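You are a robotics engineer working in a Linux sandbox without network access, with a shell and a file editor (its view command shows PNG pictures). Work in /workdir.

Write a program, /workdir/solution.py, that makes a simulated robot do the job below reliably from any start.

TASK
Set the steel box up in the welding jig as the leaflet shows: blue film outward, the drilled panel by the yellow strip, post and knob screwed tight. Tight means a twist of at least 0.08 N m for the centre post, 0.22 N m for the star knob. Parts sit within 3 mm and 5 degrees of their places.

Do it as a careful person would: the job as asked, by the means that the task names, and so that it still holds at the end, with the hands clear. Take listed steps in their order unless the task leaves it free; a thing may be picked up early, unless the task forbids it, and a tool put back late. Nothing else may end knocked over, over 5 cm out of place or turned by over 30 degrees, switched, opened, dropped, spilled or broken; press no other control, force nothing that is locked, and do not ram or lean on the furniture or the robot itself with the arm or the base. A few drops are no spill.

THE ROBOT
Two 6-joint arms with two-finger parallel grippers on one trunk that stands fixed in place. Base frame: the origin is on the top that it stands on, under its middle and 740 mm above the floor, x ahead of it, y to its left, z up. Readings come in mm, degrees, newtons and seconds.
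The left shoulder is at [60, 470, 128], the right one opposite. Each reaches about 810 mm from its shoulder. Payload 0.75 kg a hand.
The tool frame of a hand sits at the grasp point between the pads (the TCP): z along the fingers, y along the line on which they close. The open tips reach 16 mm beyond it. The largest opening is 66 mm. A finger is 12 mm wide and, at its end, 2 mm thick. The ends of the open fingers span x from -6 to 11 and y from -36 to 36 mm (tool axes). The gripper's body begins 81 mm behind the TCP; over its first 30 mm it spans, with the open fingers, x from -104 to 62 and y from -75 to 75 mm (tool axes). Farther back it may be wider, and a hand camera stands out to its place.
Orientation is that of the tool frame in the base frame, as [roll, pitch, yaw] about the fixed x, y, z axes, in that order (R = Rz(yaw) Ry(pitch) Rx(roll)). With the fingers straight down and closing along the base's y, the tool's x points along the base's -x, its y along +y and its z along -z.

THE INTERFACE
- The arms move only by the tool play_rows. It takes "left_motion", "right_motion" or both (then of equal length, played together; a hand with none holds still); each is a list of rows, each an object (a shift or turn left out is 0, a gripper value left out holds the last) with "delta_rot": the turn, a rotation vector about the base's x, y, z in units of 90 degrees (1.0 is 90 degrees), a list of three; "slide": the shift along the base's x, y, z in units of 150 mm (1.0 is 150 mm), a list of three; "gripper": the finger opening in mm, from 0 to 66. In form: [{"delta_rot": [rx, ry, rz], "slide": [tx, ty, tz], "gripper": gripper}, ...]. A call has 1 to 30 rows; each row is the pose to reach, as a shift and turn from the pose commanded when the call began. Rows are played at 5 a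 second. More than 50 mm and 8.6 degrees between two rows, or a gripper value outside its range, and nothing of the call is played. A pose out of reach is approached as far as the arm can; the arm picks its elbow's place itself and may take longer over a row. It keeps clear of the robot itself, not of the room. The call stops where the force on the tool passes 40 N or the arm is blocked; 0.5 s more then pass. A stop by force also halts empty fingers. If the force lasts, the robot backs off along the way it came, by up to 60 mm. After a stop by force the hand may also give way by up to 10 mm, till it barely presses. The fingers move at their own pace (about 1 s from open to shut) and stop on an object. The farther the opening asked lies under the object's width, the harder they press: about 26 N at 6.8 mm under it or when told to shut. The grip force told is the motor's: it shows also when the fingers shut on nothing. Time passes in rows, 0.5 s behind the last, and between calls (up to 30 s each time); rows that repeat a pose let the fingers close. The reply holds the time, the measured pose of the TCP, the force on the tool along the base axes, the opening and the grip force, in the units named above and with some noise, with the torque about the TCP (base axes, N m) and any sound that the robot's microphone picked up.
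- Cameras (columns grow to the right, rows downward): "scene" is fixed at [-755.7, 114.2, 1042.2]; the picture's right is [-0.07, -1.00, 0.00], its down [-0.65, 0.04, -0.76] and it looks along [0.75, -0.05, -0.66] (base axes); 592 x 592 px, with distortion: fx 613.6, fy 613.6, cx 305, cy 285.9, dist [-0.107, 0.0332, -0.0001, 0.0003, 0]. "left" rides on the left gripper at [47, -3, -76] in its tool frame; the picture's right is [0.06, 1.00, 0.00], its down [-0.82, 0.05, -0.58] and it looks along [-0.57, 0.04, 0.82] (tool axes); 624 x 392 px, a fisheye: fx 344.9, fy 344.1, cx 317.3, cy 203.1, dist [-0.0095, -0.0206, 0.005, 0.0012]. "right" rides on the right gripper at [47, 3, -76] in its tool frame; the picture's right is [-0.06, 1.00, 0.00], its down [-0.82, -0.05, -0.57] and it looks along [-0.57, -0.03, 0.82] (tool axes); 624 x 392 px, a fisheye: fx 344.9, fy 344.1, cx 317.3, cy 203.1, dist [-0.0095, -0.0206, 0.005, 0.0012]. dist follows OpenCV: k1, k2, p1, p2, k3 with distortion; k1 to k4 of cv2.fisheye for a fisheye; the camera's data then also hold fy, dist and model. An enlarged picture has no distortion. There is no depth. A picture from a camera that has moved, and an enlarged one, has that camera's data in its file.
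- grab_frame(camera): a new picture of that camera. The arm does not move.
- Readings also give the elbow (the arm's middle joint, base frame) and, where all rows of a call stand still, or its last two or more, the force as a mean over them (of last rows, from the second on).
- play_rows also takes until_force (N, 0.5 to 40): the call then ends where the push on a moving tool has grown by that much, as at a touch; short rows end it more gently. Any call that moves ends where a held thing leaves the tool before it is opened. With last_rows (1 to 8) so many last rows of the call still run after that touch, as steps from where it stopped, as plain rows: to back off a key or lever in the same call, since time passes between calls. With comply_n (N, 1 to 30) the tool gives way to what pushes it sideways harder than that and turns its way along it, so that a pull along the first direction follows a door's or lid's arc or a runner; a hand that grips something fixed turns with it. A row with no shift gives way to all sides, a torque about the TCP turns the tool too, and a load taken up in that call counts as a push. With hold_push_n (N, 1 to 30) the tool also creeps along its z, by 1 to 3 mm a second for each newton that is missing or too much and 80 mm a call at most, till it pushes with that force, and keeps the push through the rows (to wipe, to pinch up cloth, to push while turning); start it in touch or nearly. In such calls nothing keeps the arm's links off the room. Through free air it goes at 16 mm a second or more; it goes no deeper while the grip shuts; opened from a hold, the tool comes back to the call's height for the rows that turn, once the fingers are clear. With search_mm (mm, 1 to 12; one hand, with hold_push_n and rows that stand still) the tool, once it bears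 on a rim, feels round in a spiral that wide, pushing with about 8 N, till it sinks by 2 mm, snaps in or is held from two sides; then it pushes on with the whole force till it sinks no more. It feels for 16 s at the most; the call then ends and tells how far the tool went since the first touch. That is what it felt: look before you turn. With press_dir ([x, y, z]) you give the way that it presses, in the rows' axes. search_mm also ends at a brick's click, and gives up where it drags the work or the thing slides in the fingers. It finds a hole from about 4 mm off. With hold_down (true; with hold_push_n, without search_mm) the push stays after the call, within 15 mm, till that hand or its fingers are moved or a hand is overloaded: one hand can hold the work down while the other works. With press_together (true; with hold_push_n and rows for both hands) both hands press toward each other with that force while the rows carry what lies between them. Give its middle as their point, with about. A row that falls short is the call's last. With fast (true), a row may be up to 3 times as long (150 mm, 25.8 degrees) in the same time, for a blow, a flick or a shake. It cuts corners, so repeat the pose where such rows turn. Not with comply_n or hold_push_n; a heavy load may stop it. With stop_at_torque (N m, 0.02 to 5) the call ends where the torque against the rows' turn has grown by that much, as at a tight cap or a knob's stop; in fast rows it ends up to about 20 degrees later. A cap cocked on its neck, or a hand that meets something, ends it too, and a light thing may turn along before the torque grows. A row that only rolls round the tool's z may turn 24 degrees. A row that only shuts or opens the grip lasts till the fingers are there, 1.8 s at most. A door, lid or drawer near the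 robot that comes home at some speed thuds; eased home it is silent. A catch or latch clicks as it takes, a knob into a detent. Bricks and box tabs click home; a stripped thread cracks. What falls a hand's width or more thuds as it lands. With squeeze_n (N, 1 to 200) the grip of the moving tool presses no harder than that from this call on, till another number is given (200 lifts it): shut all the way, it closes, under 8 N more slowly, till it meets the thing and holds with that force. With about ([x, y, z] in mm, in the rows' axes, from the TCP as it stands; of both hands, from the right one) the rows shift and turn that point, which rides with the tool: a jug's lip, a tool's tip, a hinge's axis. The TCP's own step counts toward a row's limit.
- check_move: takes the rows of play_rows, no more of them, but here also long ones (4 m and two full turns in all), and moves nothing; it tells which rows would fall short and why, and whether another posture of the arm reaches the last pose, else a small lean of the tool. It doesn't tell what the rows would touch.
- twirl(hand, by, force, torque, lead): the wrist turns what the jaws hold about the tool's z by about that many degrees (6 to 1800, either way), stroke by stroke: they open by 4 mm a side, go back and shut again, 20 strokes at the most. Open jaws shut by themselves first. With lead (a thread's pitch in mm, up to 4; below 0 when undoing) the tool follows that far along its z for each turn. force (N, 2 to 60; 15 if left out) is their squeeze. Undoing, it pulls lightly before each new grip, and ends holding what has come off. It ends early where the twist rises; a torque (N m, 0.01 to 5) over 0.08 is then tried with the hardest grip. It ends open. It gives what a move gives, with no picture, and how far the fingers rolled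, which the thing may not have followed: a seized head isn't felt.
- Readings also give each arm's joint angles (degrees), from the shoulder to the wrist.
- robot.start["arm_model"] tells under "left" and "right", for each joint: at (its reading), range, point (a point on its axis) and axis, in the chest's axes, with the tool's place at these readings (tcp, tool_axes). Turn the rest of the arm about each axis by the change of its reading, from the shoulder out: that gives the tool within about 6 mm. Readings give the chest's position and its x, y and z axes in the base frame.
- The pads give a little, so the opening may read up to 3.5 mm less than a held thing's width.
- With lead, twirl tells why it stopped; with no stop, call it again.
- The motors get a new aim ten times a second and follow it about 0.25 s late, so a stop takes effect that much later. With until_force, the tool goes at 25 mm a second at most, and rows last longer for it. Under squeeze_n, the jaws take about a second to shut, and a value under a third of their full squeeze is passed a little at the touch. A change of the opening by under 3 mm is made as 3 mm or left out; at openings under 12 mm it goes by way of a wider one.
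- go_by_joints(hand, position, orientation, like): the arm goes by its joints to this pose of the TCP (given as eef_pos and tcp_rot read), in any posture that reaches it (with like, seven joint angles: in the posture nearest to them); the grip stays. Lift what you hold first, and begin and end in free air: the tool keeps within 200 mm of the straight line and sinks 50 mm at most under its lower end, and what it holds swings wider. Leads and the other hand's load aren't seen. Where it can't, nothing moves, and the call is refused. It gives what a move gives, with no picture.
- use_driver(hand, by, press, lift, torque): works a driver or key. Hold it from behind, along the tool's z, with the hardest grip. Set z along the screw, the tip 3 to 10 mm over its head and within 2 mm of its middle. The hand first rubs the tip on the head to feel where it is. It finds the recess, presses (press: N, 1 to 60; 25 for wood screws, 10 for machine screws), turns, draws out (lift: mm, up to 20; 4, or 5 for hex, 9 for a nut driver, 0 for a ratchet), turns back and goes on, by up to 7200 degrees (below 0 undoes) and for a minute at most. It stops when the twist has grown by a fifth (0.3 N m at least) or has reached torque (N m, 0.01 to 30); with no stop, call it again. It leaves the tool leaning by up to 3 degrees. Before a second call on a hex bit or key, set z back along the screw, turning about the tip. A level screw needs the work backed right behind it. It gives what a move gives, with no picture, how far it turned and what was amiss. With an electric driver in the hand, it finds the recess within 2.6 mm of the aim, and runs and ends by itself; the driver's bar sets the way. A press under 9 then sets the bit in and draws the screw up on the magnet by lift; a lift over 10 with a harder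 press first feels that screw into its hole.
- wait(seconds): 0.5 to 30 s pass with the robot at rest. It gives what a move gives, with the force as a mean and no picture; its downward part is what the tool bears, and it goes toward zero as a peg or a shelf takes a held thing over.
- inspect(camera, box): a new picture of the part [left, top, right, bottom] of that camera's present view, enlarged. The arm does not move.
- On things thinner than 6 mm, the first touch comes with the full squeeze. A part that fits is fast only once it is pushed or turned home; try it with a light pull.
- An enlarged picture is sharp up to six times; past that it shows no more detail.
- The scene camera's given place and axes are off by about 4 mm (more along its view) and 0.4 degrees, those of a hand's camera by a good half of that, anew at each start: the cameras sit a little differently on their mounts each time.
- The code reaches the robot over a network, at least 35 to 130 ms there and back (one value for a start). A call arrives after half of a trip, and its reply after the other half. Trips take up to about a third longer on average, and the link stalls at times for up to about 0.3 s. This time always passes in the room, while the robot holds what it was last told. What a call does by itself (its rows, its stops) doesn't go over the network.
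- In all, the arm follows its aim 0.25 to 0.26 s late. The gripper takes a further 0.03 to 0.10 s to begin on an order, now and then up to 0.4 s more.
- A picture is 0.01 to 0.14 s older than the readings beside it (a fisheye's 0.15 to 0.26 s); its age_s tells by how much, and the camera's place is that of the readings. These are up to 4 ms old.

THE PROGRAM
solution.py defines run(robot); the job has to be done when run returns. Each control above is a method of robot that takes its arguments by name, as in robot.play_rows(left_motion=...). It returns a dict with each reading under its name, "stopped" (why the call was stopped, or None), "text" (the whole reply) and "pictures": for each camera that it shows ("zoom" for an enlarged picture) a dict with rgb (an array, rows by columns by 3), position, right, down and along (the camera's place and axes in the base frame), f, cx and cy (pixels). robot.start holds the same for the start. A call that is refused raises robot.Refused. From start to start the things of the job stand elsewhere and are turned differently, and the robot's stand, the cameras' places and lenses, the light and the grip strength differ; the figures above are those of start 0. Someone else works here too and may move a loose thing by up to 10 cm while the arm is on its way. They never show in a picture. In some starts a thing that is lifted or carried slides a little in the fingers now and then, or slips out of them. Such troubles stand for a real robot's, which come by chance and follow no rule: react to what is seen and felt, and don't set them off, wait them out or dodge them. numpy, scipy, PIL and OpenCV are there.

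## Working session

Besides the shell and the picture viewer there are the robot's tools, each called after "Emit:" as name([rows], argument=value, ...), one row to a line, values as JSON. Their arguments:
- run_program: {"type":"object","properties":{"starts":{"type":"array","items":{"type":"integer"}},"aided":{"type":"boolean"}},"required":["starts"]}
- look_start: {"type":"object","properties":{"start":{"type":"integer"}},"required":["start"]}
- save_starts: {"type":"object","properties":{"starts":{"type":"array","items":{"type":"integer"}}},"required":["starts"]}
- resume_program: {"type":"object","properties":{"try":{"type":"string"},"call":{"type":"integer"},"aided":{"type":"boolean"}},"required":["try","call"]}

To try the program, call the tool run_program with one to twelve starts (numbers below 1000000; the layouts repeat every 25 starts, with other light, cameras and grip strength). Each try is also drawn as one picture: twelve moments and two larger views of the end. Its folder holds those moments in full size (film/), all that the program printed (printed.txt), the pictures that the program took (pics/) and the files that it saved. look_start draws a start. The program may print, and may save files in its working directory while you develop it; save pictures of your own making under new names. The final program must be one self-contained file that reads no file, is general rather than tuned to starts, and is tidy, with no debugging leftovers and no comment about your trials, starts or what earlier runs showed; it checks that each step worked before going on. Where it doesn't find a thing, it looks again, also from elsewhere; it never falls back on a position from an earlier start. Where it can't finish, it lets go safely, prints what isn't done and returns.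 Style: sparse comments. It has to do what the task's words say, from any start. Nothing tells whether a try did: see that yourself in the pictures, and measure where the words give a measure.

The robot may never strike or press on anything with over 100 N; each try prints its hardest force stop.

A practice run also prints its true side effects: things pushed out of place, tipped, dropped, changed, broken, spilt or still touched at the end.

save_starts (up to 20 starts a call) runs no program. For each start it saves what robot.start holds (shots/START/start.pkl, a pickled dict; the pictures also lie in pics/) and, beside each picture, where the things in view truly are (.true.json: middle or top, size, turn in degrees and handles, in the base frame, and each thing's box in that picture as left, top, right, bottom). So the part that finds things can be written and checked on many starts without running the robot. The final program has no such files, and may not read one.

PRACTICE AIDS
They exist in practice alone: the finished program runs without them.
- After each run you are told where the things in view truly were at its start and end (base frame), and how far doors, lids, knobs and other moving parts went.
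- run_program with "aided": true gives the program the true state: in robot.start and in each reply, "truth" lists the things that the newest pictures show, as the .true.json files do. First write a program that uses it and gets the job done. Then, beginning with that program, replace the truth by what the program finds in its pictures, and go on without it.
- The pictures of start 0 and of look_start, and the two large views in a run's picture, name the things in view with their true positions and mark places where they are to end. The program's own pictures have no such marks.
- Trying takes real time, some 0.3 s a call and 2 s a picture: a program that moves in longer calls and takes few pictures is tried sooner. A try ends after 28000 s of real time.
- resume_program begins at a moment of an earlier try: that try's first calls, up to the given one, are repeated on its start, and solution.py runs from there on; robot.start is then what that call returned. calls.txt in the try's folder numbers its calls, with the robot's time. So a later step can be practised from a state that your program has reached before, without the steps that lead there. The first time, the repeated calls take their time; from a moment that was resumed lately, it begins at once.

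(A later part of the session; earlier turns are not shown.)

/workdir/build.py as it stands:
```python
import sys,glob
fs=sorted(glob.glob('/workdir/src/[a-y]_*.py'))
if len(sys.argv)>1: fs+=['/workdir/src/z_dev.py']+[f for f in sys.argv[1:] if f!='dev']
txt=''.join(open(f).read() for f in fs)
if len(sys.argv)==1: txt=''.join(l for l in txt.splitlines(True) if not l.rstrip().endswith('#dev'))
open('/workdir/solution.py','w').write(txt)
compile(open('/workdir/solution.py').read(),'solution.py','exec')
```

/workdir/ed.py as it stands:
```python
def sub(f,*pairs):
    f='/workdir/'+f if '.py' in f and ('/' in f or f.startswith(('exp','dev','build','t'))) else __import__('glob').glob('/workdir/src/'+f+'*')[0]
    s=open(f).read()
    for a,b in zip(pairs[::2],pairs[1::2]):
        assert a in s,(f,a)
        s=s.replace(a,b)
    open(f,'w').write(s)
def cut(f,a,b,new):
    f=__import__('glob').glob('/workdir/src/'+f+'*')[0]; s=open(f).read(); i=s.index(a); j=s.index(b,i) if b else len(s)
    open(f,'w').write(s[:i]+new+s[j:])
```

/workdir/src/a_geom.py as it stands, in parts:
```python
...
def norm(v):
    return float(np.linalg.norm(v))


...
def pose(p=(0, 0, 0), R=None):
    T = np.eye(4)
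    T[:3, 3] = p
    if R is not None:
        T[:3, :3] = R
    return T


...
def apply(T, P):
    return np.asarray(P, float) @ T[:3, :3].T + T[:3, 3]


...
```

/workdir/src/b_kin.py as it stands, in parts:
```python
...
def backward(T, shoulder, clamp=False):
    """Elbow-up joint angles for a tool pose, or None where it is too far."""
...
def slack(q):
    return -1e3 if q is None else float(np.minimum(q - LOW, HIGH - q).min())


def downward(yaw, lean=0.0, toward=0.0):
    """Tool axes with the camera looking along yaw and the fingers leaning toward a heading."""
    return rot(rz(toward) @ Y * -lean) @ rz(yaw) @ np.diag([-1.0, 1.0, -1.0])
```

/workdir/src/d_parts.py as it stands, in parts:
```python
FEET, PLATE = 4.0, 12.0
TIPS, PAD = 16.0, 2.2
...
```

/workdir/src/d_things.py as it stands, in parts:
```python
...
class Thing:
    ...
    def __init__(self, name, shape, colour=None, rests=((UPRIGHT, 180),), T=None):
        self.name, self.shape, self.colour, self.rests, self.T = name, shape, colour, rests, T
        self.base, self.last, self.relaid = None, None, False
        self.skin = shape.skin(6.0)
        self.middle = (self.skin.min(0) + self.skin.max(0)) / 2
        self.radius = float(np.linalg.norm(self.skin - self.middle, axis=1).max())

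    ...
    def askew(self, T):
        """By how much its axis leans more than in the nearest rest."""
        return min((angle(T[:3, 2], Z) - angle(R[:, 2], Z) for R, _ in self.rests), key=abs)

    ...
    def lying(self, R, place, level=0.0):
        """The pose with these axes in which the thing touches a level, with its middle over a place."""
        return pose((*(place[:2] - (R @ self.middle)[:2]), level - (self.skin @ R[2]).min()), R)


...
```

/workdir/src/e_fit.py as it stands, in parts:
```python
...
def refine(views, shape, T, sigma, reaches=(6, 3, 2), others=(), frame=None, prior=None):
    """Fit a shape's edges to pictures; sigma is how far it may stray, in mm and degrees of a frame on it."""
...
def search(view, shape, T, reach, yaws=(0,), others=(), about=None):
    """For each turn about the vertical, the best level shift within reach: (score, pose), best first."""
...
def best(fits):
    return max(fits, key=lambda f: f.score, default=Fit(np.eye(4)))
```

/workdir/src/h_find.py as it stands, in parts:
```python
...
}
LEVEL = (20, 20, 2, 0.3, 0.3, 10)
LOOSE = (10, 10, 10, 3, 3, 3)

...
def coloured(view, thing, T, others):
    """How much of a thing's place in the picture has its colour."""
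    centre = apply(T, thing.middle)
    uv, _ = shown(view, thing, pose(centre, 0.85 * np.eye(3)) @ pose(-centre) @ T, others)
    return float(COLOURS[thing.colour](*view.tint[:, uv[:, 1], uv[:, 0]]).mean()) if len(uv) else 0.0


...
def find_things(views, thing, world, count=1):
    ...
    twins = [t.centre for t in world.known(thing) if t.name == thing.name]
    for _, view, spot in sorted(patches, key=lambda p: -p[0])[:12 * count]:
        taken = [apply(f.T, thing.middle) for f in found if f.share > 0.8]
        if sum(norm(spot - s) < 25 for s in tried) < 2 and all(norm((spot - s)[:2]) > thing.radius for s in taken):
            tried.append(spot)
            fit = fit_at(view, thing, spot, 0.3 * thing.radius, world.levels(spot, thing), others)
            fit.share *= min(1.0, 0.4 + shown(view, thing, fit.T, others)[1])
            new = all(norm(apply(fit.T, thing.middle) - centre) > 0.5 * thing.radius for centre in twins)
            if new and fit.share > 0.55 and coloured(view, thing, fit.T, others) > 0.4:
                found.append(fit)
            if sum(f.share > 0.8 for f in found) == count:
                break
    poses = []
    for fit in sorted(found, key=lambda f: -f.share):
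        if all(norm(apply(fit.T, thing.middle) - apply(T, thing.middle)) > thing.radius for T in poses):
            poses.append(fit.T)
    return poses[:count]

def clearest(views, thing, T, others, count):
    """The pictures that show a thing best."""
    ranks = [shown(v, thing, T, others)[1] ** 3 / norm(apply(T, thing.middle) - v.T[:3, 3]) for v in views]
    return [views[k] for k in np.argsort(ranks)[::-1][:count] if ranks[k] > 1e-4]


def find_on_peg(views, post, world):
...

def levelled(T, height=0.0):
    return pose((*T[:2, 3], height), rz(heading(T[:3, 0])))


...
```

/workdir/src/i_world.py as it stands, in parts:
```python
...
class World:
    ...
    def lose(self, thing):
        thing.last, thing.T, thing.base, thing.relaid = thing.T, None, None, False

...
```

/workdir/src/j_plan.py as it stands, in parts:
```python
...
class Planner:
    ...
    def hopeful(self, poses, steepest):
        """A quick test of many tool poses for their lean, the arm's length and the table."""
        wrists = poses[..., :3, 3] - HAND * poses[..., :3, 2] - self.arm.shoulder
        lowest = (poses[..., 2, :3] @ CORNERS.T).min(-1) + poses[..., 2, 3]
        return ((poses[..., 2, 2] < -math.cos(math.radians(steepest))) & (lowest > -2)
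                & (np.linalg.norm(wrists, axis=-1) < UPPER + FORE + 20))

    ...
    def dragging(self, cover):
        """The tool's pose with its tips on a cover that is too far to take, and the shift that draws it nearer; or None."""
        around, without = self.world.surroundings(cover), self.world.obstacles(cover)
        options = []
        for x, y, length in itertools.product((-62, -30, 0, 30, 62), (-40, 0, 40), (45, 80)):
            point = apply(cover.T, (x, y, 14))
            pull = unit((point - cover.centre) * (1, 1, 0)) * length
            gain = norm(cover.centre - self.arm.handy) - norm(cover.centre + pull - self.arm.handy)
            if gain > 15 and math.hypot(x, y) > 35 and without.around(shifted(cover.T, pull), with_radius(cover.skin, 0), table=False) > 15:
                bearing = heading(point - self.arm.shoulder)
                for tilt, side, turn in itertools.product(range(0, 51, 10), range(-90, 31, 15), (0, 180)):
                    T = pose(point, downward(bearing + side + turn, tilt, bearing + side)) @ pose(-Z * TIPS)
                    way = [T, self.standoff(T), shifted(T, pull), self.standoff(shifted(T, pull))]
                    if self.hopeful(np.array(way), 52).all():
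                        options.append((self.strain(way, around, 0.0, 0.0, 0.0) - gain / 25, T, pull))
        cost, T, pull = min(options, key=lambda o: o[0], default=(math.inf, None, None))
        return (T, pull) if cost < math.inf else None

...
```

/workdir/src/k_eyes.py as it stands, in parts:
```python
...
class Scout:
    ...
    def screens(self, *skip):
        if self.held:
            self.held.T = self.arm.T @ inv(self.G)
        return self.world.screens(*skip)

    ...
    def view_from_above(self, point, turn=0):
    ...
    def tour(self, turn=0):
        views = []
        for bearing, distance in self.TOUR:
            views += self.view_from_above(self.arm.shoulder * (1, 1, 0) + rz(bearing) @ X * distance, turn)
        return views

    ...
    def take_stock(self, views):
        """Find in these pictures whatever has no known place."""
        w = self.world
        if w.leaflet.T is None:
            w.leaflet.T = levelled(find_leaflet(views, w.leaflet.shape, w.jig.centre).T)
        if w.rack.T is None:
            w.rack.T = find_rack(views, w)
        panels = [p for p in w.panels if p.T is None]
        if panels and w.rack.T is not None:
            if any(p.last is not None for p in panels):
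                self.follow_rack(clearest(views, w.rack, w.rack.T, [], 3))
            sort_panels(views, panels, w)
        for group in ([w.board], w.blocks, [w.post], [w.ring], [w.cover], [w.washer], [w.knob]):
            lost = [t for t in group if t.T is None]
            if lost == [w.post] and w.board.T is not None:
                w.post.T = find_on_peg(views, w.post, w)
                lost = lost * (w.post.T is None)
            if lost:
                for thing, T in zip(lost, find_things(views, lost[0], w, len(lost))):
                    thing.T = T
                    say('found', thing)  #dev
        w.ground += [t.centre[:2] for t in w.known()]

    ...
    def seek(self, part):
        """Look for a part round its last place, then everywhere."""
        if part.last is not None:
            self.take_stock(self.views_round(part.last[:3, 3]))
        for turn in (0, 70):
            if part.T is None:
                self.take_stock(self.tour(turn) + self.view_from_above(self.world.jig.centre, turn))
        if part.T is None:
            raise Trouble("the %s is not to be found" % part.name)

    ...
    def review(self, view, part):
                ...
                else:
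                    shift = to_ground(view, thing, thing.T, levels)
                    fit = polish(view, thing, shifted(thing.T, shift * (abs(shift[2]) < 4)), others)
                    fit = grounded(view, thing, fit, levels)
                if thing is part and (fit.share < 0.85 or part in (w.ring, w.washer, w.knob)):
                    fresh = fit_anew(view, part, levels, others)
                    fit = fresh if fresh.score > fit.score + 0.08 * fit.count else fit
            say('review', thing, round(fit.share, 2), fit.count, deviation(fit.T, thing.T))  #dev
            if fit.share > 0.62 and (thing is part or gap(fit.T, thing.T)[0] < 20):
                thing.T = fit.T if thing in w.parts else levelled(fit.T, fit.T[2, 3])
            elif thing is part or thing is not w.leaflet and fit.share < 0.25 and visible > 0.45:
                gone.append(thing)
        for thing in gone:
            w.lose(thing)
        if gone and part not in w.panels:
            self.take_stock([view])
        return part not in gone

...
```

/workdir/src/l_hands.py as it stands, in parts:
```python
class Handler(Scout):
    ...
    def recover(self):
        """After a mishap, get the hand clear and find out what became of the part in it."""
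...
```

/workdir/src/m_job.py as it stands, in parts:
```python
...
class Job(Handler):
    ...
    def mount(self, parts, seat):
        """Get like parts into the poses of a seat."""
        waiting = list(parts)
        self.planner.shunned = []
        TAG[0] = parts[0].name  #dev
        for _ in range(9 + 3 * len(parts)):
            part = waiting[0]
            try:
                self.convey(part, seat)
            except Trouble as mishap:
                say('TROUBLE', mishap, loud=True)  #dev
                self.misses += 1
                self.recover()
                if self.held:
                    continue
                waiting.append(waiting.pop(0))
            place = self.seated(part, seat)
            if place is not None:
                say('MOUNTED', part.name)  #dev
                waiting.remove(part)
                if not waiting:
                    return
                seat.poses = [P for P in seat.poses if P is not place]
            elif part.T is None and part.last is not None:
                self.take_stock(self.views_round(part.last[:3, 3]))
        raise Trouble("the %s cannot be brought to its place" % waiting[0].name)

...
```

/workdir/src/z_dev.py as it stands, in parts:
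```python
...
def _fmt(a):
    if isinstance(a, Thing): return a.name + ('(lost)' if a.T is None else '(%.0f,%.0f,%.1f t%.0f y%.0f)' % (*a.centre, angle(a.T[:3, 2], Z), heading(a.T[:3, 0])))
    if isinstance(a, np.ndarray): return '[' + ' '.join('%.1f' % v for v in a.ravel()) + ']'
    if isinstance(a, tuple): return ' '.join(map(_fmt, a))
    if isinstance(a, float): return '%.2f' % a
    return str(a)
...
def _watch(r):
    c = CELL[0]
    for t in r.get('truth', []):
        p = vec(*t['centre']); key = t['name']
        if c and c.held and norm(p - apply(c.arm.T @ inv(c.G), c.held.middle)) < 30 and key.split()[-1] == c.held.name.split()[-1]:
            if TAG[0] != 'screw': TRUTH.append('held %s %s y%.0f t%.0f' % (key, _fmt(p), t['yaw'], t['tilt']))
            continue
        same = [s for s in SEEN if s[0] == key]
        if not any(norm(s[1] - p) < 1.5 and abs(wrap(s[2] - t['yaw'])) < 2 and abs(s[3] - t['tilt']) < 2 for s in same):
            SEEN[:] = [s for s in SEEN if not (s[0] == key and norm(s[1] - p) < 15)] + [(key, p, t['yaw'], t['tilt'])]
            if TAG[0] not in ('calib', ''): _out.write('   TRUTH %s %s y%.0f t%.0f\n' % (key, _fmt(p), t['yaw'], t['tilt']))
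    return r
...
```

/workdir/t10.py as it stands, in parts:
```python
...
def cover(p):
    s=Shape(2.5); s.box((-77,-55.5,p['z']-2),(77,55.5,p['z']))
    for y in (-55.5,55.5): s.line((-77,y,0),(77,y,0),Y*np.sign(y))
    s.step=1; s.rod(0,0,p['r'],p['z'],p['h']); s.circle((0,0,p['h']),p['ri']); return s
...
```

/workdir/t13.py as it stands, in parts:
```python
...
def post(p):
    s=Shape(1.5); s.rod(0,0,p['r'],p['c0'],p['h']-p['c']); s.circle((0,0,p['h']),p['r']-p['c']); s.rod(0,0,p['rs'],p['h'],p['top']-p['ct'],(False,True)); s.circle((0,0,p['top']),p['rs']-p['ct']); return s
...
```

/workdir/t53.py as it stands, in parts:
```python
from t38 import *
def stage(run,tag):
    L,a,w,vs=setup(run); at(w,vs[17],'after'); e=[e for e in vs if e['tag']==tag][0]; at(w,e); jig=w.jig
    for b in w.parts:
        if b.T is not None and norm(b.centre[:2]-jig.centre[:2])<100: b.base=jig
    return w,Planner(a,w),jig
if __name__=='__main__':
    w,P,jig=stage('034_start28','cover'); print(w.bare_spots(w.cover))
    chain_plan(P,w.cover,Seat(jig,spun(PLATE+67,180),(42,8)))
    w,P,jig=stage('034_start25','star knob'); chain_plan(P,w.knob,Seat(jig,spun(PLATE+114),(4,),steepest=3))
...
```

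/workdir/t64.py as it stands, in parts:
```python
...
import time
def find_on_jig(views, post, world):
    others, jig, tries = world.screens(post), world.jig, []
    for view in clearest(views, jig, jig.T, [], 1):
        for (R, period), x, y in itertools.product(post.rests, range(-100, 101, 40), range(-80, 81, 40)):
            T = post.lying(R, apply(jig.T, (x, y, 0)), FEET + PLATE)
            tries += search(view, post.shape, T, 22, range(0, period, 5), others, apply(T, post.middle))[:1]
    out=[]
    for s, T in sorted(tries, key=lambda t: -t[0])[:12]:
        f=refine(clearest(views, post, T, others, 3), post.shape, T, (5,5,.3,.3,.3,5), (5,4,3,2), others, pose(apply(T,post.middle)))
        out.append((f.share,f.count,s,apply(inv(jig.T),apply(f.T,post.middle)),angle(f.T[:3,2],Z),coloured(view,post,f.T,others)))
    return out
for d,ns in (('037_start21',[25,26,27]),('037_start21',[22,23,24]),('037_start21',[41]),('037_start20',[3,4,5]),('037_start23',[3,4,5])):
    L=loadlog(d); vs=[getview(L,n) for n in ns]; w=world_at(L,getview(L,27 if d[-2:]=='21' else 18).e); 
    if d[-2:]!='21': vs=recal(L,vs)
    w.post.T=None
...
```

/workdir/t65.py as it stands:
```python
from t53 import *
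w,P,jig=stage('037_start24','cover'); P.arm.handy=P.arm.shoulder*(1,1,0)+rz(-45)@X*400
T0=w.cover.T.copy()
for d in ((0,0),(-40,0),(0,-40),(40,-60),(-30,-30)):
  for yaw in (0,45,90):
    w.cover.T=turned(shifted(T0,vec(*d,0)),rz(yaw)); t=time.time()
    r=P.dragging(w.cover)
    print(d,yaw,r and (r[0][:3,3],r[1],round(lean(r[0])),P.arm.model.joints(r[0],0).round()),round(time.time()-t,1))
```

```bash
cd /workdir; sed -i 's/^T0=w.cover.T.copy()/T0=pose((75,-241,-0.8),rz(93))/' t65.py; python3 t65.py
```

```text
(0, 0) 0 (array([ 120.17, -171.16,   25.46]), array([39.79, 69.4 , -0.  ]), 40, array([-74.,  74.,  23., -36.,  75., -98.])) 0.5
(0, 0) 45 None 0.4
(0, 0) 90 None 0.4
(-40, 0) 0 None 0.4
(-40, 0) 45 None 0.4
(-40, 0) 90 None 0.3
(0, -40) 0 None 0.3
(0, -40) 45 None 0.2
(0, -40) 90 None 0.2
(40, -60) 0 None 0.2
(40, -60) 45 None 0.2
(40, -60) 90 None 0.2
(-30, -30) 0 None 0.4
(-30, -30) 45 None 0.3
(-30, -30) 90 None 0.3
```

```bash
cd /workdir; python3 - <<'E'
from ed import *
sub('j_plan','''itertools.product(range(0, 51, 10), range(-90, 31, 15), (0, 180))''','''itertools.product(range(0, 61, 5), range(-90, 21, 6), (0, 180))''')
sub('j_plan','''self.hopeful(np.array(way), 52).all()''','''self.hopeful(np.array(way), 61).all() and slack(backward(T, self.arm.shoulder)) > -3''')
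sub('j_plan','''itertools.product((-62, -30, 0, 30, 62), (-40, 0, 40), (45, 80))''','''itertools.product((-66, -30, 0, 30, 66), (-44, 0, 44), (45, 80))''')
E
python3 t65.py
```

```text
(0, 0) 0 (array([ 124.03, -165.38,   24.51]), array([40.83, 68.8 , -0.  ]), 45, array([-72.,  67.,  40., -44.,  64., -93.])) 0.8
(0, 0) 45 (array([ 112.34, -200.2 ,   24.51]), array([53.53, 59.45, -0.  ]), 45, array([ -75.,   73.,   27.,  -40.,   64., -104.])) 0.7
(0, 0) 90 (array([ 110.56, -187.4 ,   24.51]), array([41.55, 68.37, -0.  ]), 45, array([ -75.,   69.,   36.,  -42.,   61., -100.])) 0.7
(-40, 0) 0 (array([  85.14, -166.9 ,   24.51]), array([40.83, 68.8 , -0.  ]), 45, array([-75.,  71.,  32., -43.,  72., -91.])) 0.6
(-40, 0) 45 None 0.6
(-40, 0) 90 (array([ 106.56, -185.56,   24.51]), array([64.15, 47.8 , -0.  ]), 45, array([-75.,  68.,  37., -42.,  60., -99.])) 0.6
(0, -40) 0 (array([ 122.35, -203.79,   24.51]), array([40.83, 68.8 , -0.  ]), 45, array([ -75.,   70.,   33.,  -40.,   57., -107.])) 0.6
(0, -40) 45 None 0.5
(0, -40) 90 None 0.5
(40, -60) 0 (array([ 159.77, -222.32,   24.51]), array([22.97, 38.7 , -0.  ]), 45, array([ -75.,   71.,   32.,  -34.,   48., -122.])) 0.6
(40, -60) 45 None 0.5
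(40, -60) 90 None 0.5
(-30, -30) 0 None 0.5
(-30, -30) 45 None 0.5
(-30, -30) 90 None 0.5
```

```bash
cd /workdir; python3 - <<'E'
from ed import *
sub('j_plan','''T = pose(point, downward(bearing + side + turn, tilt, bearing + side)) @ pose(-Z * TIPS)''','''T = pose(point + Z * tilt / 8, downward(bearing + side + turn, tilt, bearing + side)) @ pose(-Z * TIPS)''')
sub('j_plan','''apply(cover.T, (x, y, 14))''','''apply(cover.T, (x, y, 12.5))''')
sub('h_find','''def levelled(T, height=0.0):''','''def find_on_jig(views, post, world):
    """The post standing or lying on the plate, from which its colour does not set it off."""
    others, jig, tries = world.screens(post), world.jig, []
    for view in clearest(views, jig, jig.T, [], 1):
        for (R, period), x, y in itertools.product(post.rests, range(-100, 101, 40), range(-80, 81, 40)):
            T = post.lying(R, apply(jig.T, (x, y, 0)), FEET + PLATE)
            tries += search(view, post.shape, T, 22, range(0, period, 5), others, apply(T, post.middle))[:1]
        tries = [(score, T) for score, T in tries if coloured(view, post, T, others) > 0.7]
    fit = best(refine(clearest(views, post, T, others, 3), post.shape, T, (5, 5, 0.3, 0.3, 0.3, 5), (5, 4, 3, 2), others,
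                      pose(apply(T, post.middle))) for _, T in sorted(tries, key=lambda t: -t[0])[:12])
    return fit.T if fit.share > 0.54 and fit.count > 150 else None


def levelled(T, height=0.0):''')
sub('k_eyes','''            lost = [t for t in group if t.T is None]
            if lost == [w.post] and w.board.T is not None:
                w.post.T = find_on_peg(views, w.post, w)
                lost = lost * (w.post.T is None)
            if lost:
''','''            if group == [w.post] and w.post.T is None and w.board.T is not None:
                w.post.T = find_on_peg(views, w.post, w)
            if group == [w.post] and w.post.T is None and w.post.last is not None:
                w.post.T = find_on_jig(views, w.post, w)
            lost = [t for t in group if t.T is None]
            if lost:
''')
sub('h_find','''            if new and fit.share > 0.55 and coloured(view, thing, fit.T, others) > 0.4:
''','''            doubts = (abs(thing.askew(fit.T)) > 8) + sum(norm(spot - place) < thing.radius for place in thing.not_at)
            if new and fit.share > 0.55 + 0.1 * min(2, doubts) and fit.count > 40 and coloured(view, thing, fit.T, others) > 0.4:
''')
sub('d_things','''        self.base, self.last, self.relaid = None, None, False
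''','''        self.base, self.last, self.relaid, self.not_at = None, None, False, []
''')
sub('k_eyes','''        for thing in gone:
            w.lose(thing)
''','''        for thing in gone:
            thing.not_at.append(thing.centre)
            w.lose(thing)
''')
sub('k_eyes','''                self.take_stock(self.tour(turn) + self.view_from_above(self.world.jig.centre, turn))
''','''                self.take_stock(self.tour(turn) + self.view_from_above(self.world.jig.centre, turn))
                part.not_at = []
''')
sub('k_eyes','''            if fit.share > 0.62 and (thing is part''','''            if fit.share > (0.55 if thing in (w.post, w.knob) else 0.62) and (thing is part''')
sub('z_dev','''TRUTH.append('held %s %s y%.0f t%.0f' % (key, _fmt(p), t['yaw'], t['tilt']))''','''_out.write('   HELD %s %s y%.0f t%.0f\\n' % (key, _fmt(p), t['yaw'], t['tilt']))''')
E
python3 t65.py; grep -n "review centre post" runs/037_*/say.txt | grep -v start21 | awk '{print $1,$8,$9}' | tr '\n' ' ' | sed 's/runs.037_start//g;s/.say.txt//g'; grep -n "review star knob" runs/03[57]_*/say.txt | awk '{print $8}' | sort -n | tr '\n' ' '
```

```text
(0, 0) 0 (array([ 124.03, -165.38,   28.64]), array([40.83, 68.8 , -0.  ]), 45, array([-72.,  67.,  40., -44.,  65., -93.])) 1.4
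(0, 0) 45 (array([  93.08, -179.71,   27.2 ]), array([10.74, 79.28, -0.  ]), 60, array([-73.,  70.,  40., -62.,  65., 101.])) 1.2
(0, 0) 90 (array([ 111.82, -186.12,   27.75]), array([41.55, 68.37, -0.  ]), 55, array([-73.,  67.,  43., -57.,  58.,  93.])) 1.3
(-40, 0) 0 (array([  86.5 , -164.38,   27.2 ]), array([40.83, 68.8 , -0.  ]), 60, array([-73.,  67.,  48., -64.,  64., 105.])) 0.9
(-40, 0) 45 (array([  75.6 , -200.08,   27.2 ]), array([53.53, 59.45, -0.  ]), 60, array([-75.,  76.,  28., -60.,  67.,  94.])) 0.8
(-40, 0) 90 (array([ 106.56, -185.56,   28.64]), array([64.15, 47.8 , -0.  ]), 45, array([ -75.,   68.,   37.,  -42.,   61., -100.])) 0.9
(0, -40) 0 (array([ 122.92, -203.04,   28.23]), array([40.83, 68.8 , -0.  ]), 50, array([-74.,  69.,  38., -48.,  54.,  80.])) 0.9
(0, -40) 45 (array([  91.09, -217.64,   27.2 ]), array([10.74, 79.28, -0.  ]), 60, array([-76.,  72.,  38., -63.,  53.,  92.])) 0.6
(0, -40) 90 (array([ 111.29, -224.65,   27.2 ]), array([41.55, 68.37, -0.  ]), 60, array([-74.,  74.,  33., -61.,  53.,  89.])) 0.7
(40, -60) 0 (array([ 118.85, -223.32,   27.2 ]), array([-4.19, 79.89, -0.  ]), 60, array([-75.,  70.,  42., -65.,  45.,  91.])) 0.8
(40, -60) 45 (array([ 104.13, -213.38,   27.2 ]), array([-19.77,  77.52,  -0.  ]), 60, array([-74.,  71.,  40., -64.,  52.,  94.])) 0.7
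(40, -60) 90 (array([ 147.88, -243.47,   27.75]), array([23.37, 38.46, -0.  ]), 55, array([-75.,  73.,  31., -49.,  43.,  71.])) 0.7
(-30, -30) 0 (array([  95.42, -193.13,   27.2 ]), array([40.83, 68.8 , -0.  ]), 60, array([-74.,  69.,  42., -64.,  58.,  99.])) 0.6
(-30, -30) 45 None 0.6
(-30, -30) 90 (array([  82.78, -216.03,   27.2 ]), array([41.55, 68.37, -0.  ]), 60, array([-75.,  76.,  29., -60.,  61.,  91.])) 0.6
20:45:93 0.96 374 22:47:89 0.93 358 23:45:93 0.90 334 24:45:87 0.91 353 32:45:92 0.93 346 37:45:97 0.94 85 39:45:96 0.93 364 50:45:91 0.96 370 51:45:95 0.89 79 55:45:91 0.92 344 56:45:98 0.90 339 0.11 0.13 0.28 0.43 0.48 0.56 0.59 0.59 0.60 0.62 0.63 0.63 0.68 0.68 0.69 0.69 0.69 0.70 0.72 0.72 0.72 0.72 0.74 0.74 0.75 0.76 0.76 0.77 0.77 0.77 0.78 0.78 0.78 0.79 0.79 0.80 0.81 0.81 0.82 0.82 0.83 0.83 0.83 0.83 0.83 0.83 0.83 0.83 0.84 0.84 0.84 0.84 0.85 0.86 0.86 0.86 0.86 0.87 0.87 0.87 0.87 0.88 0.88 0.88 0.88 0.88 0.88 0.89 0.89 0.90 0.90 0.90 0.90 0.91 0.91 0.91 0.91 0.91 0.93 0.93 0.93 0.93 0.96 
```

```bash
cd /workdir; grep -v "creep" runs/037_start24/say.txt | sed -n '106,122p;230,275p' | cut -c1-170
```

```text
314 v28 go 3
320 v29 review slotted block(53,66,12.9 t0 y133) 0.94 173 [-1.0 -0.1 0.6 0.6 0.1 -0.2]
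320 v29 review slotted block(187,11,13.7 t0 y-44) 0.94 180 [1.5 -0.3 0.1 -0.0 -0.3 0.3]
320 v29 review slotted block(117,-26,12.4 t0 y-78) 0.89 285 [2.1 0.3 0.7 -0.1 -0.2 0.3]
327 v29 at grip [0.3 -0.0 0.6 0.5 0.3 -0.8]
328 v29 gripped 55.40 [0.0 0.5 0.3 0.5 0.2 -0.9]
330 v29 lifted [-0.0 -0.3 0.7 0.1 0.1 -0.2] 55.40
330 v29 no way
330 v29 TROUBLE there is no way to the place of the slotted block
331 v29 recover 55.40 True
332 v30 in hand slotted block 0.97 157 [-0.3 0.1 -0.0 0.7 -0.2 0.1]
332 v30 go 2
343 v31 in hand slotted block 0.99 161 [0.2 -0.0 0.2 -0.1 0.5 0.1]
358 v31 plan slotted block(399,275,13.9 t0 y-60) cost 3.0 width 56 opening 66 lean 7  [-27.8 30.0 94.4 -3.4 61.9 -52.7]
358 v31 go 2
   TRUTH slotted block [394.0 283.0 14.0] y121 t0
362 v32 review slotted block(399,275,13.9 t0 y-60) 0.94 264 [-0.1 -1.1 -1.0 -0.2 -0.1 -0.2]
579 v50 check slotted block 0.97 221 [-0.4 0.1 -0.5 -0.1 -0.0 0.1] loose 0.97 221 [0.0 0.2 -1.0 0.0 -0.2 0.1]
579 v50 MOUNTED slotted block
579 v50 plan slotted block(187,11,13.1 t0 y-44) cost 4.0 width 56 opening 66 lean 14  [-69.7 39.4 80.3 -12.8 57.1 -104.9]
579 v50 go 2
587 v51 review slotted block(187,11,13.1 t0 y-44) 1.00 163 [0.1 -0.1 -0.2 0.0 0.1 0.0]
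587 v51 review slotted block(209,36,29.8 t0 y-141) 0.88 275 [-0.6 0.3 -0.6 -0.0 -0.1 0.2]
594 v51 at grip [0.5 -0.5 0.2 -0.0 -0.1 -0.4]
596 v51 gripped 55.40 [0.1 -1.0 0.1 -0.1 0.2 -0.6]
597 v51 lifted [0.8 -0.4 1.6 -0.4 -0.3 -0.2] 55.40
597 v51 no way
597 v51 TROUBLE there is no way to the place of the slotted block
599 v51 recover 55.40 True
   TRUTH slotted block [214.0 44.0 42.0] y41 t26
600 v52 in hand slotted block 0.89 195 [-0.2 0.0 -0.1 -0.1 0.1 0.3]
600 v52 no way
600 v52 TROUBLE there is no way to the place of the slotted block
604 v52 recover 55.40 True
   TRUTH slotted block [214.0 44.0 42.0] y42 t28
605 v53 in hand slotted block 0.89 194 [-0.0 0.1 -0.0 0.0 0.0 -0.1]
605 v53 no way
605 v53 TROUBLE there is no way to the place of the slotted block
609 v53 recover 55.40 True
   TRUTH slotted block [215.0 45.0 43.0] y44 t30
610 v54 in hand slotted block 0.89 198 [0.1 -0.0 0.0 0.1 0.0 -0.1]
610 v54 no way
610 v54 TROUBLE there is no way to the place of the slotted block
614 v54 recover 55.40 True
615 v55 in hand slotted block 0.87 192 [0.0 0.0 0.0 -0.2 0.1 0.1]
615 v55 go 3
   TRUTH slotted block [184.0 8.0 22.0] y84 t27
625 v56 in hand slotted block 0.94 228 [-0.8 -0.2 0.4 0.4 2.3 -0.1]
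633 v56 plan slotted block(399,274,13.9 t0 y-180) cost 3.6 width 56 opening 66 lean 0  [-29.2 27.9 97.4 3.8 57.3 62.0]
633 v56 go 1
   TRUTH slotted block [394.0 283.0 14.0] y1 t0
636 v57 review slotted block(399,274,13.9 t0 y-180) 0.97 262 [0.5 0.5 -1.2 0.2 0.0 -0.1]
636 v57 review peg board(544,307,5.0 t0 y23) 0.92 117 [0.0 -1.0 -0.9 -0.3 -0.0 -0.0]
636 v57 review star knob(445,205,11.9 t0 y20) 0.93 150 [0.1 -0.3 0.0 0.1 0.2 -0.6]
643 v57 at grip [-0.6 -0.6 -0.5 0.2 0.3 -0.2]
645 v57 gripped 55.40 [-0.5 -0.6 -0.7 0.2 0.3 -0.2]
646 v57 lifted [1.2 0.9 -0.1 0.1 -0.5 -0.2] 55.40
646 v57 go 3
651 v58 anchor 0.93 223 [-0.4 1.0 -0.1 0.1 -0.0 -0.0]
651 v58 in hand slotted block 0.86 186 [-0.1 -0.0 -0.2 0.2 0.1 0.2]
656 v59 anchor 0.88 212 [-0.6 0.4 -0.4 0.1 -0.1 0.3]
656 v59 in hand slotted block 0.88 189 [0.1 0.1 -0.0 0.1 0.0 -0.0]
656 v59 at gate 16 0 0 [-0.1 -0.1 0.2 -0.2 0.0 0.1]
```

```bash
cd /workdir; python3 - <<'E'
from ed import *
sub('m_job','''                self.misses += 1
                self.recover()
                if self.held:
                    continue
                waiting.append(waiting.pop(0))
''','''                self.misses += 1
                if not self.held:
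                    waiting.append(waiting.pop(0))
                self.recover()
                if self.held:
                    continue
''')
sub('h_find','''LEVEL = (20, 20, 2, 0.3, 0.3, 10)
''','')
E
python3 build.py && python3 lint.py && python3 build.py dev
```

```text
undefined names set()
unknown attributes {'wait', 'play_rows', 'check_move', 'go_by_joints', 'Refused', 'grab_frame', '_replace', 'inspect'}
unused {'wrap'}
```

Emit:
run_program(starts=[21,23,24,49], aided=true)

```text
start 21: the program ran to its end; ended at 1374 s after 741 calls; force stops 0; side effects: none; picture: runs/038_start21/film.png
truly, at the start (base frame, mm): slotted block middle [508.0, 228.0, 14.0], turned 4.0 degrees; drilled side panel middle [535.0, 498.0, 45.0], turned -42.0 degrees; slotted block middle [57.0, 231.0, 14.0], turned -115.0 degrees; short side panel middle [504.0, 464.0, 45.0], turned -42.0 degrees; slotted block middle [93.0, 135.0, 14.0], turned -132.0 degrees; long side panel middle [567.0, 532.0, 45.0], turned -42.0 degrees; slotted block middle [330.0, 49.0, 14.0], turned 167.0 degrees; short side panel middle [473.0, 430.0, 45.0], turned -42.0 degrees; purge ring middle [688.0, 353.0, 19.0], turned 105.0 degrees; top cover middle [183.0, -69.0, 15.0], turned 112.0 degrees; thrust washer middle [749.0, 549.0, 5.0], turned 77.0 degrees; centre post middle [736.0, 407.0, 70.0], turned -110.0 degrees; star knob middle [698.0, 207.0, 18.0], turned 12.0 degrees; panel rack middle [520.0, 481.0, 14.0], turned -132.0 degrees; leaflet middle [550.0, 28.0, 133.0], turned -135.0 degrees
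truly, at the end (base frame, mm): slotted block middle [358.0, 207.0, 30.0], turned 45.0 degrees; drilled side panel middle [279.0, 287.0, 56.0], turned -135.0 degrees; slotted block middle [271.0, 295.0, 30.0], turned -135.0 degrees; short side panel middle [369.0, 305.0, 56.0], turned 135.0 degrees; slotted block middle [377.0, 313.0, 30.0], turned 135.0 degrees; long side panel middle [351.0, 215.0, 56.0], turned 45.0 degrees; short side panel middle [262.0, 197.0, 56.0], turned -45.0 degrees; top cover middle [316.0, 251.0, 98.0], turned -135.0 degrees; thrust washer middle [315.0, 250.0, 118.0], turned -14.0 degrees; centre post middle [315.0, 251.0, 74.0], turned 100.0 degrees; star knob middle [698.0, 207.0, 18.0], turned 12.0 degrees; panel rack middle [520.0, 481.0, 14.0], turned -132.0 degrees; peg board middle [710.0, 336.0, 12.0], turned -110.0 degrees; leaflet middle [550.0, 28.0, 133.0], turned -135.0 degrees
269 v24 TIGHT centre post 0.13
820 v100 TROUBLE the star knob cannot be taken where it lies
872 v105 TROUBLE the star knob cannot be taken where it lies
919 v110 TROUBLE the star knob cannot be taken where it lies
967 v115 TROUBLE the star knob cannot be taken where it lies
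1013 v120 TROUBLE the star knob cannot be taken where it lies
1060 v125 TROUBLE the star knob cannot be taken where it lies
1108 v130 TROUBLE the star knob cannot be taken where it lies
1156 v135 TROUBLE the star knob cannot be taken where it lies
1204 v140 TROUBLE the star knob cannot be taken where it lies
1250 v145 TROUBLE the star knob cannot be taken where it lies
1296 v150 TROUBLE the star knob cannot be taken where it lies
1343 v155 TROUBLE the star knob cannot be taken where it lies
Not finished: the star knob cannot be brought to its place
real 1073 s, sim 1374 s

start 23: the program ran to its end; ended at 1426 s after 947 calls; force stops 0; side effects: none; picture: runs/038_start23/film.png
truly, at the start (base frame, mm): slotted block middle [112.0, 258.0, 14.0], turned -35.0 degrees; drilled side panel middle [454.0, 570.0, 45.0], turned -41.0 degrees; slotted block middle [225.0, 380.0, 14.0], turned -104.0 degrees; short side panel middle [424.0, 536.0, 45.0], turned -41.0 degrees; slotted block middle [227.0, 69.0, 14.0], turned 99.0 degrees; long side panel middle [484.0, 605.0, 45.0], turned -41.0 degrees; slotted block middle [411.0, 126.0, 14.0], turned 42.0 degrees; short side panel middle [394.0, 501.0, 45.0], turned -41.0 degrees; purge ring middle [745.0, 332.0, 7.0], turned -158.0 degrees; top cover middle [83.0, -123.0, 15.0], turned -124.0 degrees; thrust washer middle [529.0, 485.0, 14.0], turned 160.0 degrees; centre post middle [613.0, 518.0, 70.0], turned -135.0 degrees; star knob middle [471.0, 378.0, 18.0], turned -31.0 degrees; panel rack middle [439.0, 553.0, 14.0], turned -131.0 degrees; peg board middle [560.0, 465.0, 12.0], turned -135.0 degrees
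truly, at the end (base frame, mm): slotted block middle [253.0, 189.0, 30.0], turned -45.0 degrees; drilled side panel middle [279.0, 288.0, 56.0], turned -134.0 degrees; slotted block middle [359.0, 207.0, 30.0], turned 45.0 degrees; slotted block middle [377.0, 313.0, 30.0], turned 135.0 degrees; long side panel middle [351.0, 215.0, 56.0], turned 45.0 degrees; slotted block middle [270.0, 295.0, 30.0], turned -134.0 degrees; short side panel middle [368.0, 305.0, 56.0], turned 135.0 degrees; top cover middle [315.0, 252.0, 98.0], turned -135.0 degrees; thrust washer middle [315.0, 252.0, 118.0], turned -92.0 degrees; centre post middle [315.0, 251.0, 75.0], turned 89.0 degrees; star knob middle [315.0, 251.0, 135.0], turned 21.0 degrees; leaflet middle [573.0, 36.0, 133.0], turned -137.0 degrees; panel rack middle [439.0, 553.0, 14.0], turned -131.0 degrees; peg board middle [560.0, 465.0, 12.0], turned -135.0 degrees
256 v23 TIGHT centre post 0.16
405 v39 TROUBLE the slotted block was missed
595 v60 TROUBLE the drilled panel does not go home
617 v67 TROUBLE the drilled panel does not go home
767 v99 TROUBLE the short panel does not show in the fingers
797 v106 TROUBLE the short panel does not go home
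823 v113 TROUBLE the short panel does not go home
1423 v150 TIGHT star knob 0.36
1423 v150 DONE
real 970 s, sim 1426 s

start 24: the program ran to its end; ended at 1917 s after 986 calls; force stops 0; side effects: none; picture: runs/038_start24/film.png
truly, at the start (base frame, mm): slotted block middle [106.0, 293.0, 14.0], turned -144.0 degrees; drilled side panel middle [366.0, 445.0, 45.0], turned -32.0 degrees; slotted block middle [120.0, -22.0, 14.0], turned 103.0 degrees; short side panel middle [342.0, 406.0, 45.0], turned -32.0 degrees; slotted block middle [54.0, 69.0, 14.0], turned -46.0 degrees; long side panel middle [391.0, 484.0, 45.0], turned -32.0 degrees; slotted block middle [189.0, 16.0, 14.0], turned 137.0 degrees; short side panel middle [317.0, 367.0, 45.0], turned -32.0 degrees; purge ring middle [731.0, 378.0, 7.0], turned 64.0 degrees; top cover middle [82.0, -238.0, 15.0], turned 94.0 degrees; thrust washer middle [551.0, 352.0, 17.0], turned -126.0 degrees; centre post middle [608.0, 348.0, 70.0], turned -156.0 degrees; star knob middle [443.0, 214.0, 12.0], turned 141.0 degrees; panel rack middle [354.0, 426.0, 14.0], turned -122.0 degrees; peg board middle [540.0, 317.0, 12.0], turned -156.0 degrees
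truly, at the end (base frame, mm): slotted block middle [200.0, 225.0, 30.0], turned -134.0 degrees; drilled side panel middle [208.0, 217.0, 56.0], turned -134.0 degrees; slotted block middle [288.0, 136.0, 30.0], turned 45.0 degrees; short side panel middle [298.0, 234.0, 56.0], turned 135.0 degrees; slotted block middle [306.0, 243.0, 30.0], turned 135.0 degrees; long side panel middle [280.0, 144.0, 56.0], turned 45.0 degrees; slotted block middle [182.0, 118.0, 30.0], turned -45.0 degrees; short side panel middle [190.0, 126.0, 56.0], turned -45.0 degrees; purge ring middle [243.0, 181.0, 23.0], turned -72.0 degrees; top cover middle [77.0, -253.0, 15.0], turned 91.0 degrees; thrust washer middle [550.0, 352.0, 17.0], turned -125.0 degrees; centre post middle [244.0, 180.0, 74.0], turned 83.0 degrees; star knob middle [443.0, 214.0, 12.0], turned 141.0 degrees; leaflet middle [498.0, -5.0, 133.0], turned -139.0 degrees
237 v23 TIGHT centre post 0.22
309 v29 TROUBLE there is no way to the place of the slotted block
372 v37 TROUBLE the arm was stopped on its way
766 v97 TROUBLE the cover cannot be taken where it lies
871 v106 TROUBLE the cover cannot be taken where it lies
976 v115 TROUBLE the cover cannot be taken where it lies
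1081 v124 TROUBLE the cover cannot be taken where it lies
1187 v133 TROUBLE the cover cannot be taken where it lies
1293 v142 TROUBLE the cover cannot be taken where it lies
1399 v151 TROUBLE the cover cannot be taken where it lies
1503 v160 TROUBLE the cover cannot be taken where it lies
1606 v169 TROUBLE the cover cannot be taken where it lies
1709 v178 TROUBLE the cover cannot be taken where it lies
1810 v187 TROUBLE the cover cannot be taken where it lies
1900 v195 TROUBLE the cover cannot be taken where it lies
Not finished: the cover cannot be brought to its place
real 1140 s, sim 1918 s

start 49: the program ran to its end; ended at 1880 s after 969 calls; force stops 0; side effects: none; picture: runs/038_start49/film.png
truly, at the start (base frame, mm): slotted block middle [106.0, 293.0, 14.0], turned -144.0 degrees; drilled side panel middle [366.0, 445.0, 45.0], turned -32.0 degrees; slotted block middle [120.0, -22.0, 14.0], turned 103.0 degrees; short side panel middle [342.0, 406.0, 45.0], turned -32.0 degrees; slotted block middle [54.0, 69.0, 14.0], turned -46.0 degrees; long side panel middle [391.0, 484.0, 45.0], turned -32.0 degrees; slotted block middle [189.0, 16.0, 14.0], turned 137.0 degrees; short side panel middle [317.0, 367.0, 45.0], turned -32.0 degrees; purge ring middle [731.0, 378.0, 7.0], turned 64.0 degrees; top cover middle [82.0, -238.0, 15.0], turned 94.0 degrees; thrust washer middle [551.0, 352.0, 17.0], turned -126.0 degrees; centre post middle [608.0, 348.0, 70.0], turned -156.0 degrees; star knob middle [443.0, 214.0, 12.0], turned 141.0 degrees; panel rack middle [354.0, 426.0, 14.0], turned -122.0 degrees; peg board middle [540.0, 317.0, 12.0], turned -156.0 degrees; leaflet middle [497.0, -5.0, 133.0], turned -140.0 degrees
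truly, at the end (base frame, mm): slotted block middle [200.0, 225.0, 30.0], turned -135.0 degrees; drilled side panel middle [208.0, 217.0, 56.0], turned -135.0 degrees; slotted block middle [288.0, 136.0, 30.0], turned 45.0 degrees; short side panel middle [298.0, 234.0, 56.0], turned 135.0 degrees; slotted block middle [306.0, 242.0, 30.0], turned 135.0 degrees; long side panel middle [280.0, 144.0, 56.0], turned 45.0 degrees; slotted block middle [182.0, 118.0, 30.0], turned -45.0 degrees; short side panel middle [190.0, 126.0, 56.0], turned -45.0 degrees; purge ring middle [244.0, 181.0, 23.0], turned -73.0 degrees; top cover middle [78.0, -249.0, 15.0], turned 92.0 degrees; thrust washer middle [550.0, 352.0, 17.0], turned -125.0 degrees; centre post middle [244.0, 180.0, 74.0], turned -127.0 degrees; star knob middle [443.0, 214.0, 12.0], turned 141.0 degrees; leaflet middle [498.0, -5.0, 133.0], turned -139.0 degrees
249 v23 TIGHT centre post 0.20
310 v29 TROUBLE there is no way to the place of the slotted block
710 v93 TROUBLE the cover cannot be taken where it lies
814 v102 TROUBLE the cover cannot be taken where it lies
918 v111 TROUBLE the cover cannot be taken where it lies
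1023 v120 TROUBLE the cover cannot be taken where it lies
1128 v129 TROUBLE the cover cannot be taken where it lies
1234 v138 TROUBLE the cover cannot be taken where it lies
1340 v147 TROUBLE the cover cannot be taken where it lies
1444 v156 TROUBLE the cover cannot be taken where it lies
1550 v165 TROUBLE the cover cannot be taken where it lies
1654 v174 TROUBLE the cover cannot be taken where it lies
1755 v183 TROUBLE the cover cannot be taken where it lies
1856 v192 TROUBLE the cover cannot be taken where it lies
Not finished: the cover cannot be brought to its place
real 1144 s, sim 1880 s
```

```bash
cd /workdir; grep -n "drag\|TRUTH top\|REPLY" runs/038_start49/say.txt | cut -c1-260 | head -14; grep -v creep runs/038_start21/say.txt | sed -n '/MOUNTED washer/,$p' | head -30 | cut -c1-180
```

```text
407:641 v87 drag cover(76,-239,16.0 t0 y92) [41.5 68.4 -0.0] 45.00 [-72.4 66.1 40.0 -43.7 64.6 -93.0]
408:649 v87 dragged [22.8 21.0 16.7 3.3 0.1 0.5] [-1.4 -13.7 10.6]
414:683 v90 drag cover(75,-241,14.2 t0 y93) [41.3 68.5 -0.0] 45.00 [-72.5 66.6 39.2 -43.6 64.8 -93.2]
415:692 v90 dragged [22.9 20.6 15.1 3.1 0.2 0.6] [-1.8 -14.3 10.6]
427:745 v96 drag cover(75,-241,14.1 t0 y93) [41.3 68.5 -0.0] 45.00 [-72.5 66.6 39.4 -43.6 64.7 -93.2]
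428:754 v96 dragged [23.2 21.5 14.9 3.3 0.4 0.7] [-2.5 -14.1 11.5]
434:787 v99 drag cover(75,-241,14.8 t0 y92) [41.5 68.4 -0.0] 45.00 [-72.5 66.8 38.9 -43.5 64.9 -93.4]
435:795 v99 dragged [23.5 21.8 15.7 3.6 0.3 0.7] [-1.5 -14.1 11.2]
447:848 v105 drag cover(75,-242,14.5 t0 y92) [41.5 68.4 -0.0] 45.00 [-72.5 66.9 38.6 -43.4 65.0 -93.5]
448:857 v105 dragged [23.7 21.3 15.5 3.4 0.3 0.6] [-1.8 -13.6 10.6]
450:   TRUTH top cover [81.0 -240.0 15.0] y93 t0
455:891 v108 drag cover(74,-242,14.8 t0 y93) [41.3 68.5 -0.0] 45.00 [-72.6 66.9 38.6 -43.4 65.0 -93.6]
456:900 v108 dragged [22.7 20.9 15.8 3.3 0.2 0.6] [-3.2 -14.0 11.2]
468:953 v114 drag cover(75,-243,14.0 t0 y92) [41.6 68.3 -0.0] 45.00 [-72.6 67.2 38.1 -43.4 65.1 -93.7]
801 v98 MOUNTED washer
801 v98 go 1
809 v99 review star knob(704,196,17.6 t90 y-168) 0.78 114 [1.7 0.0 35.6 0.1 179.2 -0.2]
809 v99 review peg board(716,338,5.5 t0 y70) 0.91 161 [-1.6 1.7 -1.9 0.1 0.1 -0.0]
809 v99 go 1
820 v100 review star knob(699,208,17.5 t90 y12) 1.00 19 [-12.9 -0.0 19.5 0.0 153.4 0.3]
820 v100 review peg board(713,337,3.6 t0 y70) 0.93 194 [0.3 0.7 0.2 0.1 0.2 -0.2]
820 v100 TROUBLE the star knob cannot be taken where it lies
820 v100 recover 65.90 False
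828 v100 go 1
831 v101 go 1
835 v102 go 1
840 v103 found star knob(698,207,17.6 t90 y11)
840 v103 go 1
857 v104 review star knob(698,207,17.6 t90 y11) 0.73 113 [0.8 -0.0 -0.8 -0.1 0.9 -0.0]
857 v104 review peg board(713,337,3.7 t0 y70) 0.91 182 [-0.4 -0.9 -0.3 0.2 0.1 0.2]
857 v104 go 1
872 v105 review star knob(699,208,17.6 t90 y11) 1.00 20 [-7.1 -9.6 20.1 -10.5 148.0 46.2]
872 v105 review peg board(714,337,3.4 t0 y70) 0.88 165 [0.3 0.8 0.3 0.1 0.1 -0.2]
872 v105 TROUBLE the star knob cannot be taken where it lies
872 v105 recover 65.90 False
880 v105 go 1
883 v106 go 1
887 v107 go 1
892 v108 found star knob(699,207,17.6 t90 y11)
892 v108 go 1
902 v109 review star knob(699,207,17.6 t90 y11) 0.73 113 [1.0 -0.0 -0.8 -0.1 0.1 -0.0]
902 v109 review peg board(713,337,3.7 t0 y70) 0.90 186 [-0.1 -0.7 -0.0 0.2 0.0 0.2]
902 v109 go 1
919 v110 review star knob(700,208,17.6 t90 y11) 1.00 20 [-10.1 -9.6 18.5 -10.4 148.6 46.3]
```

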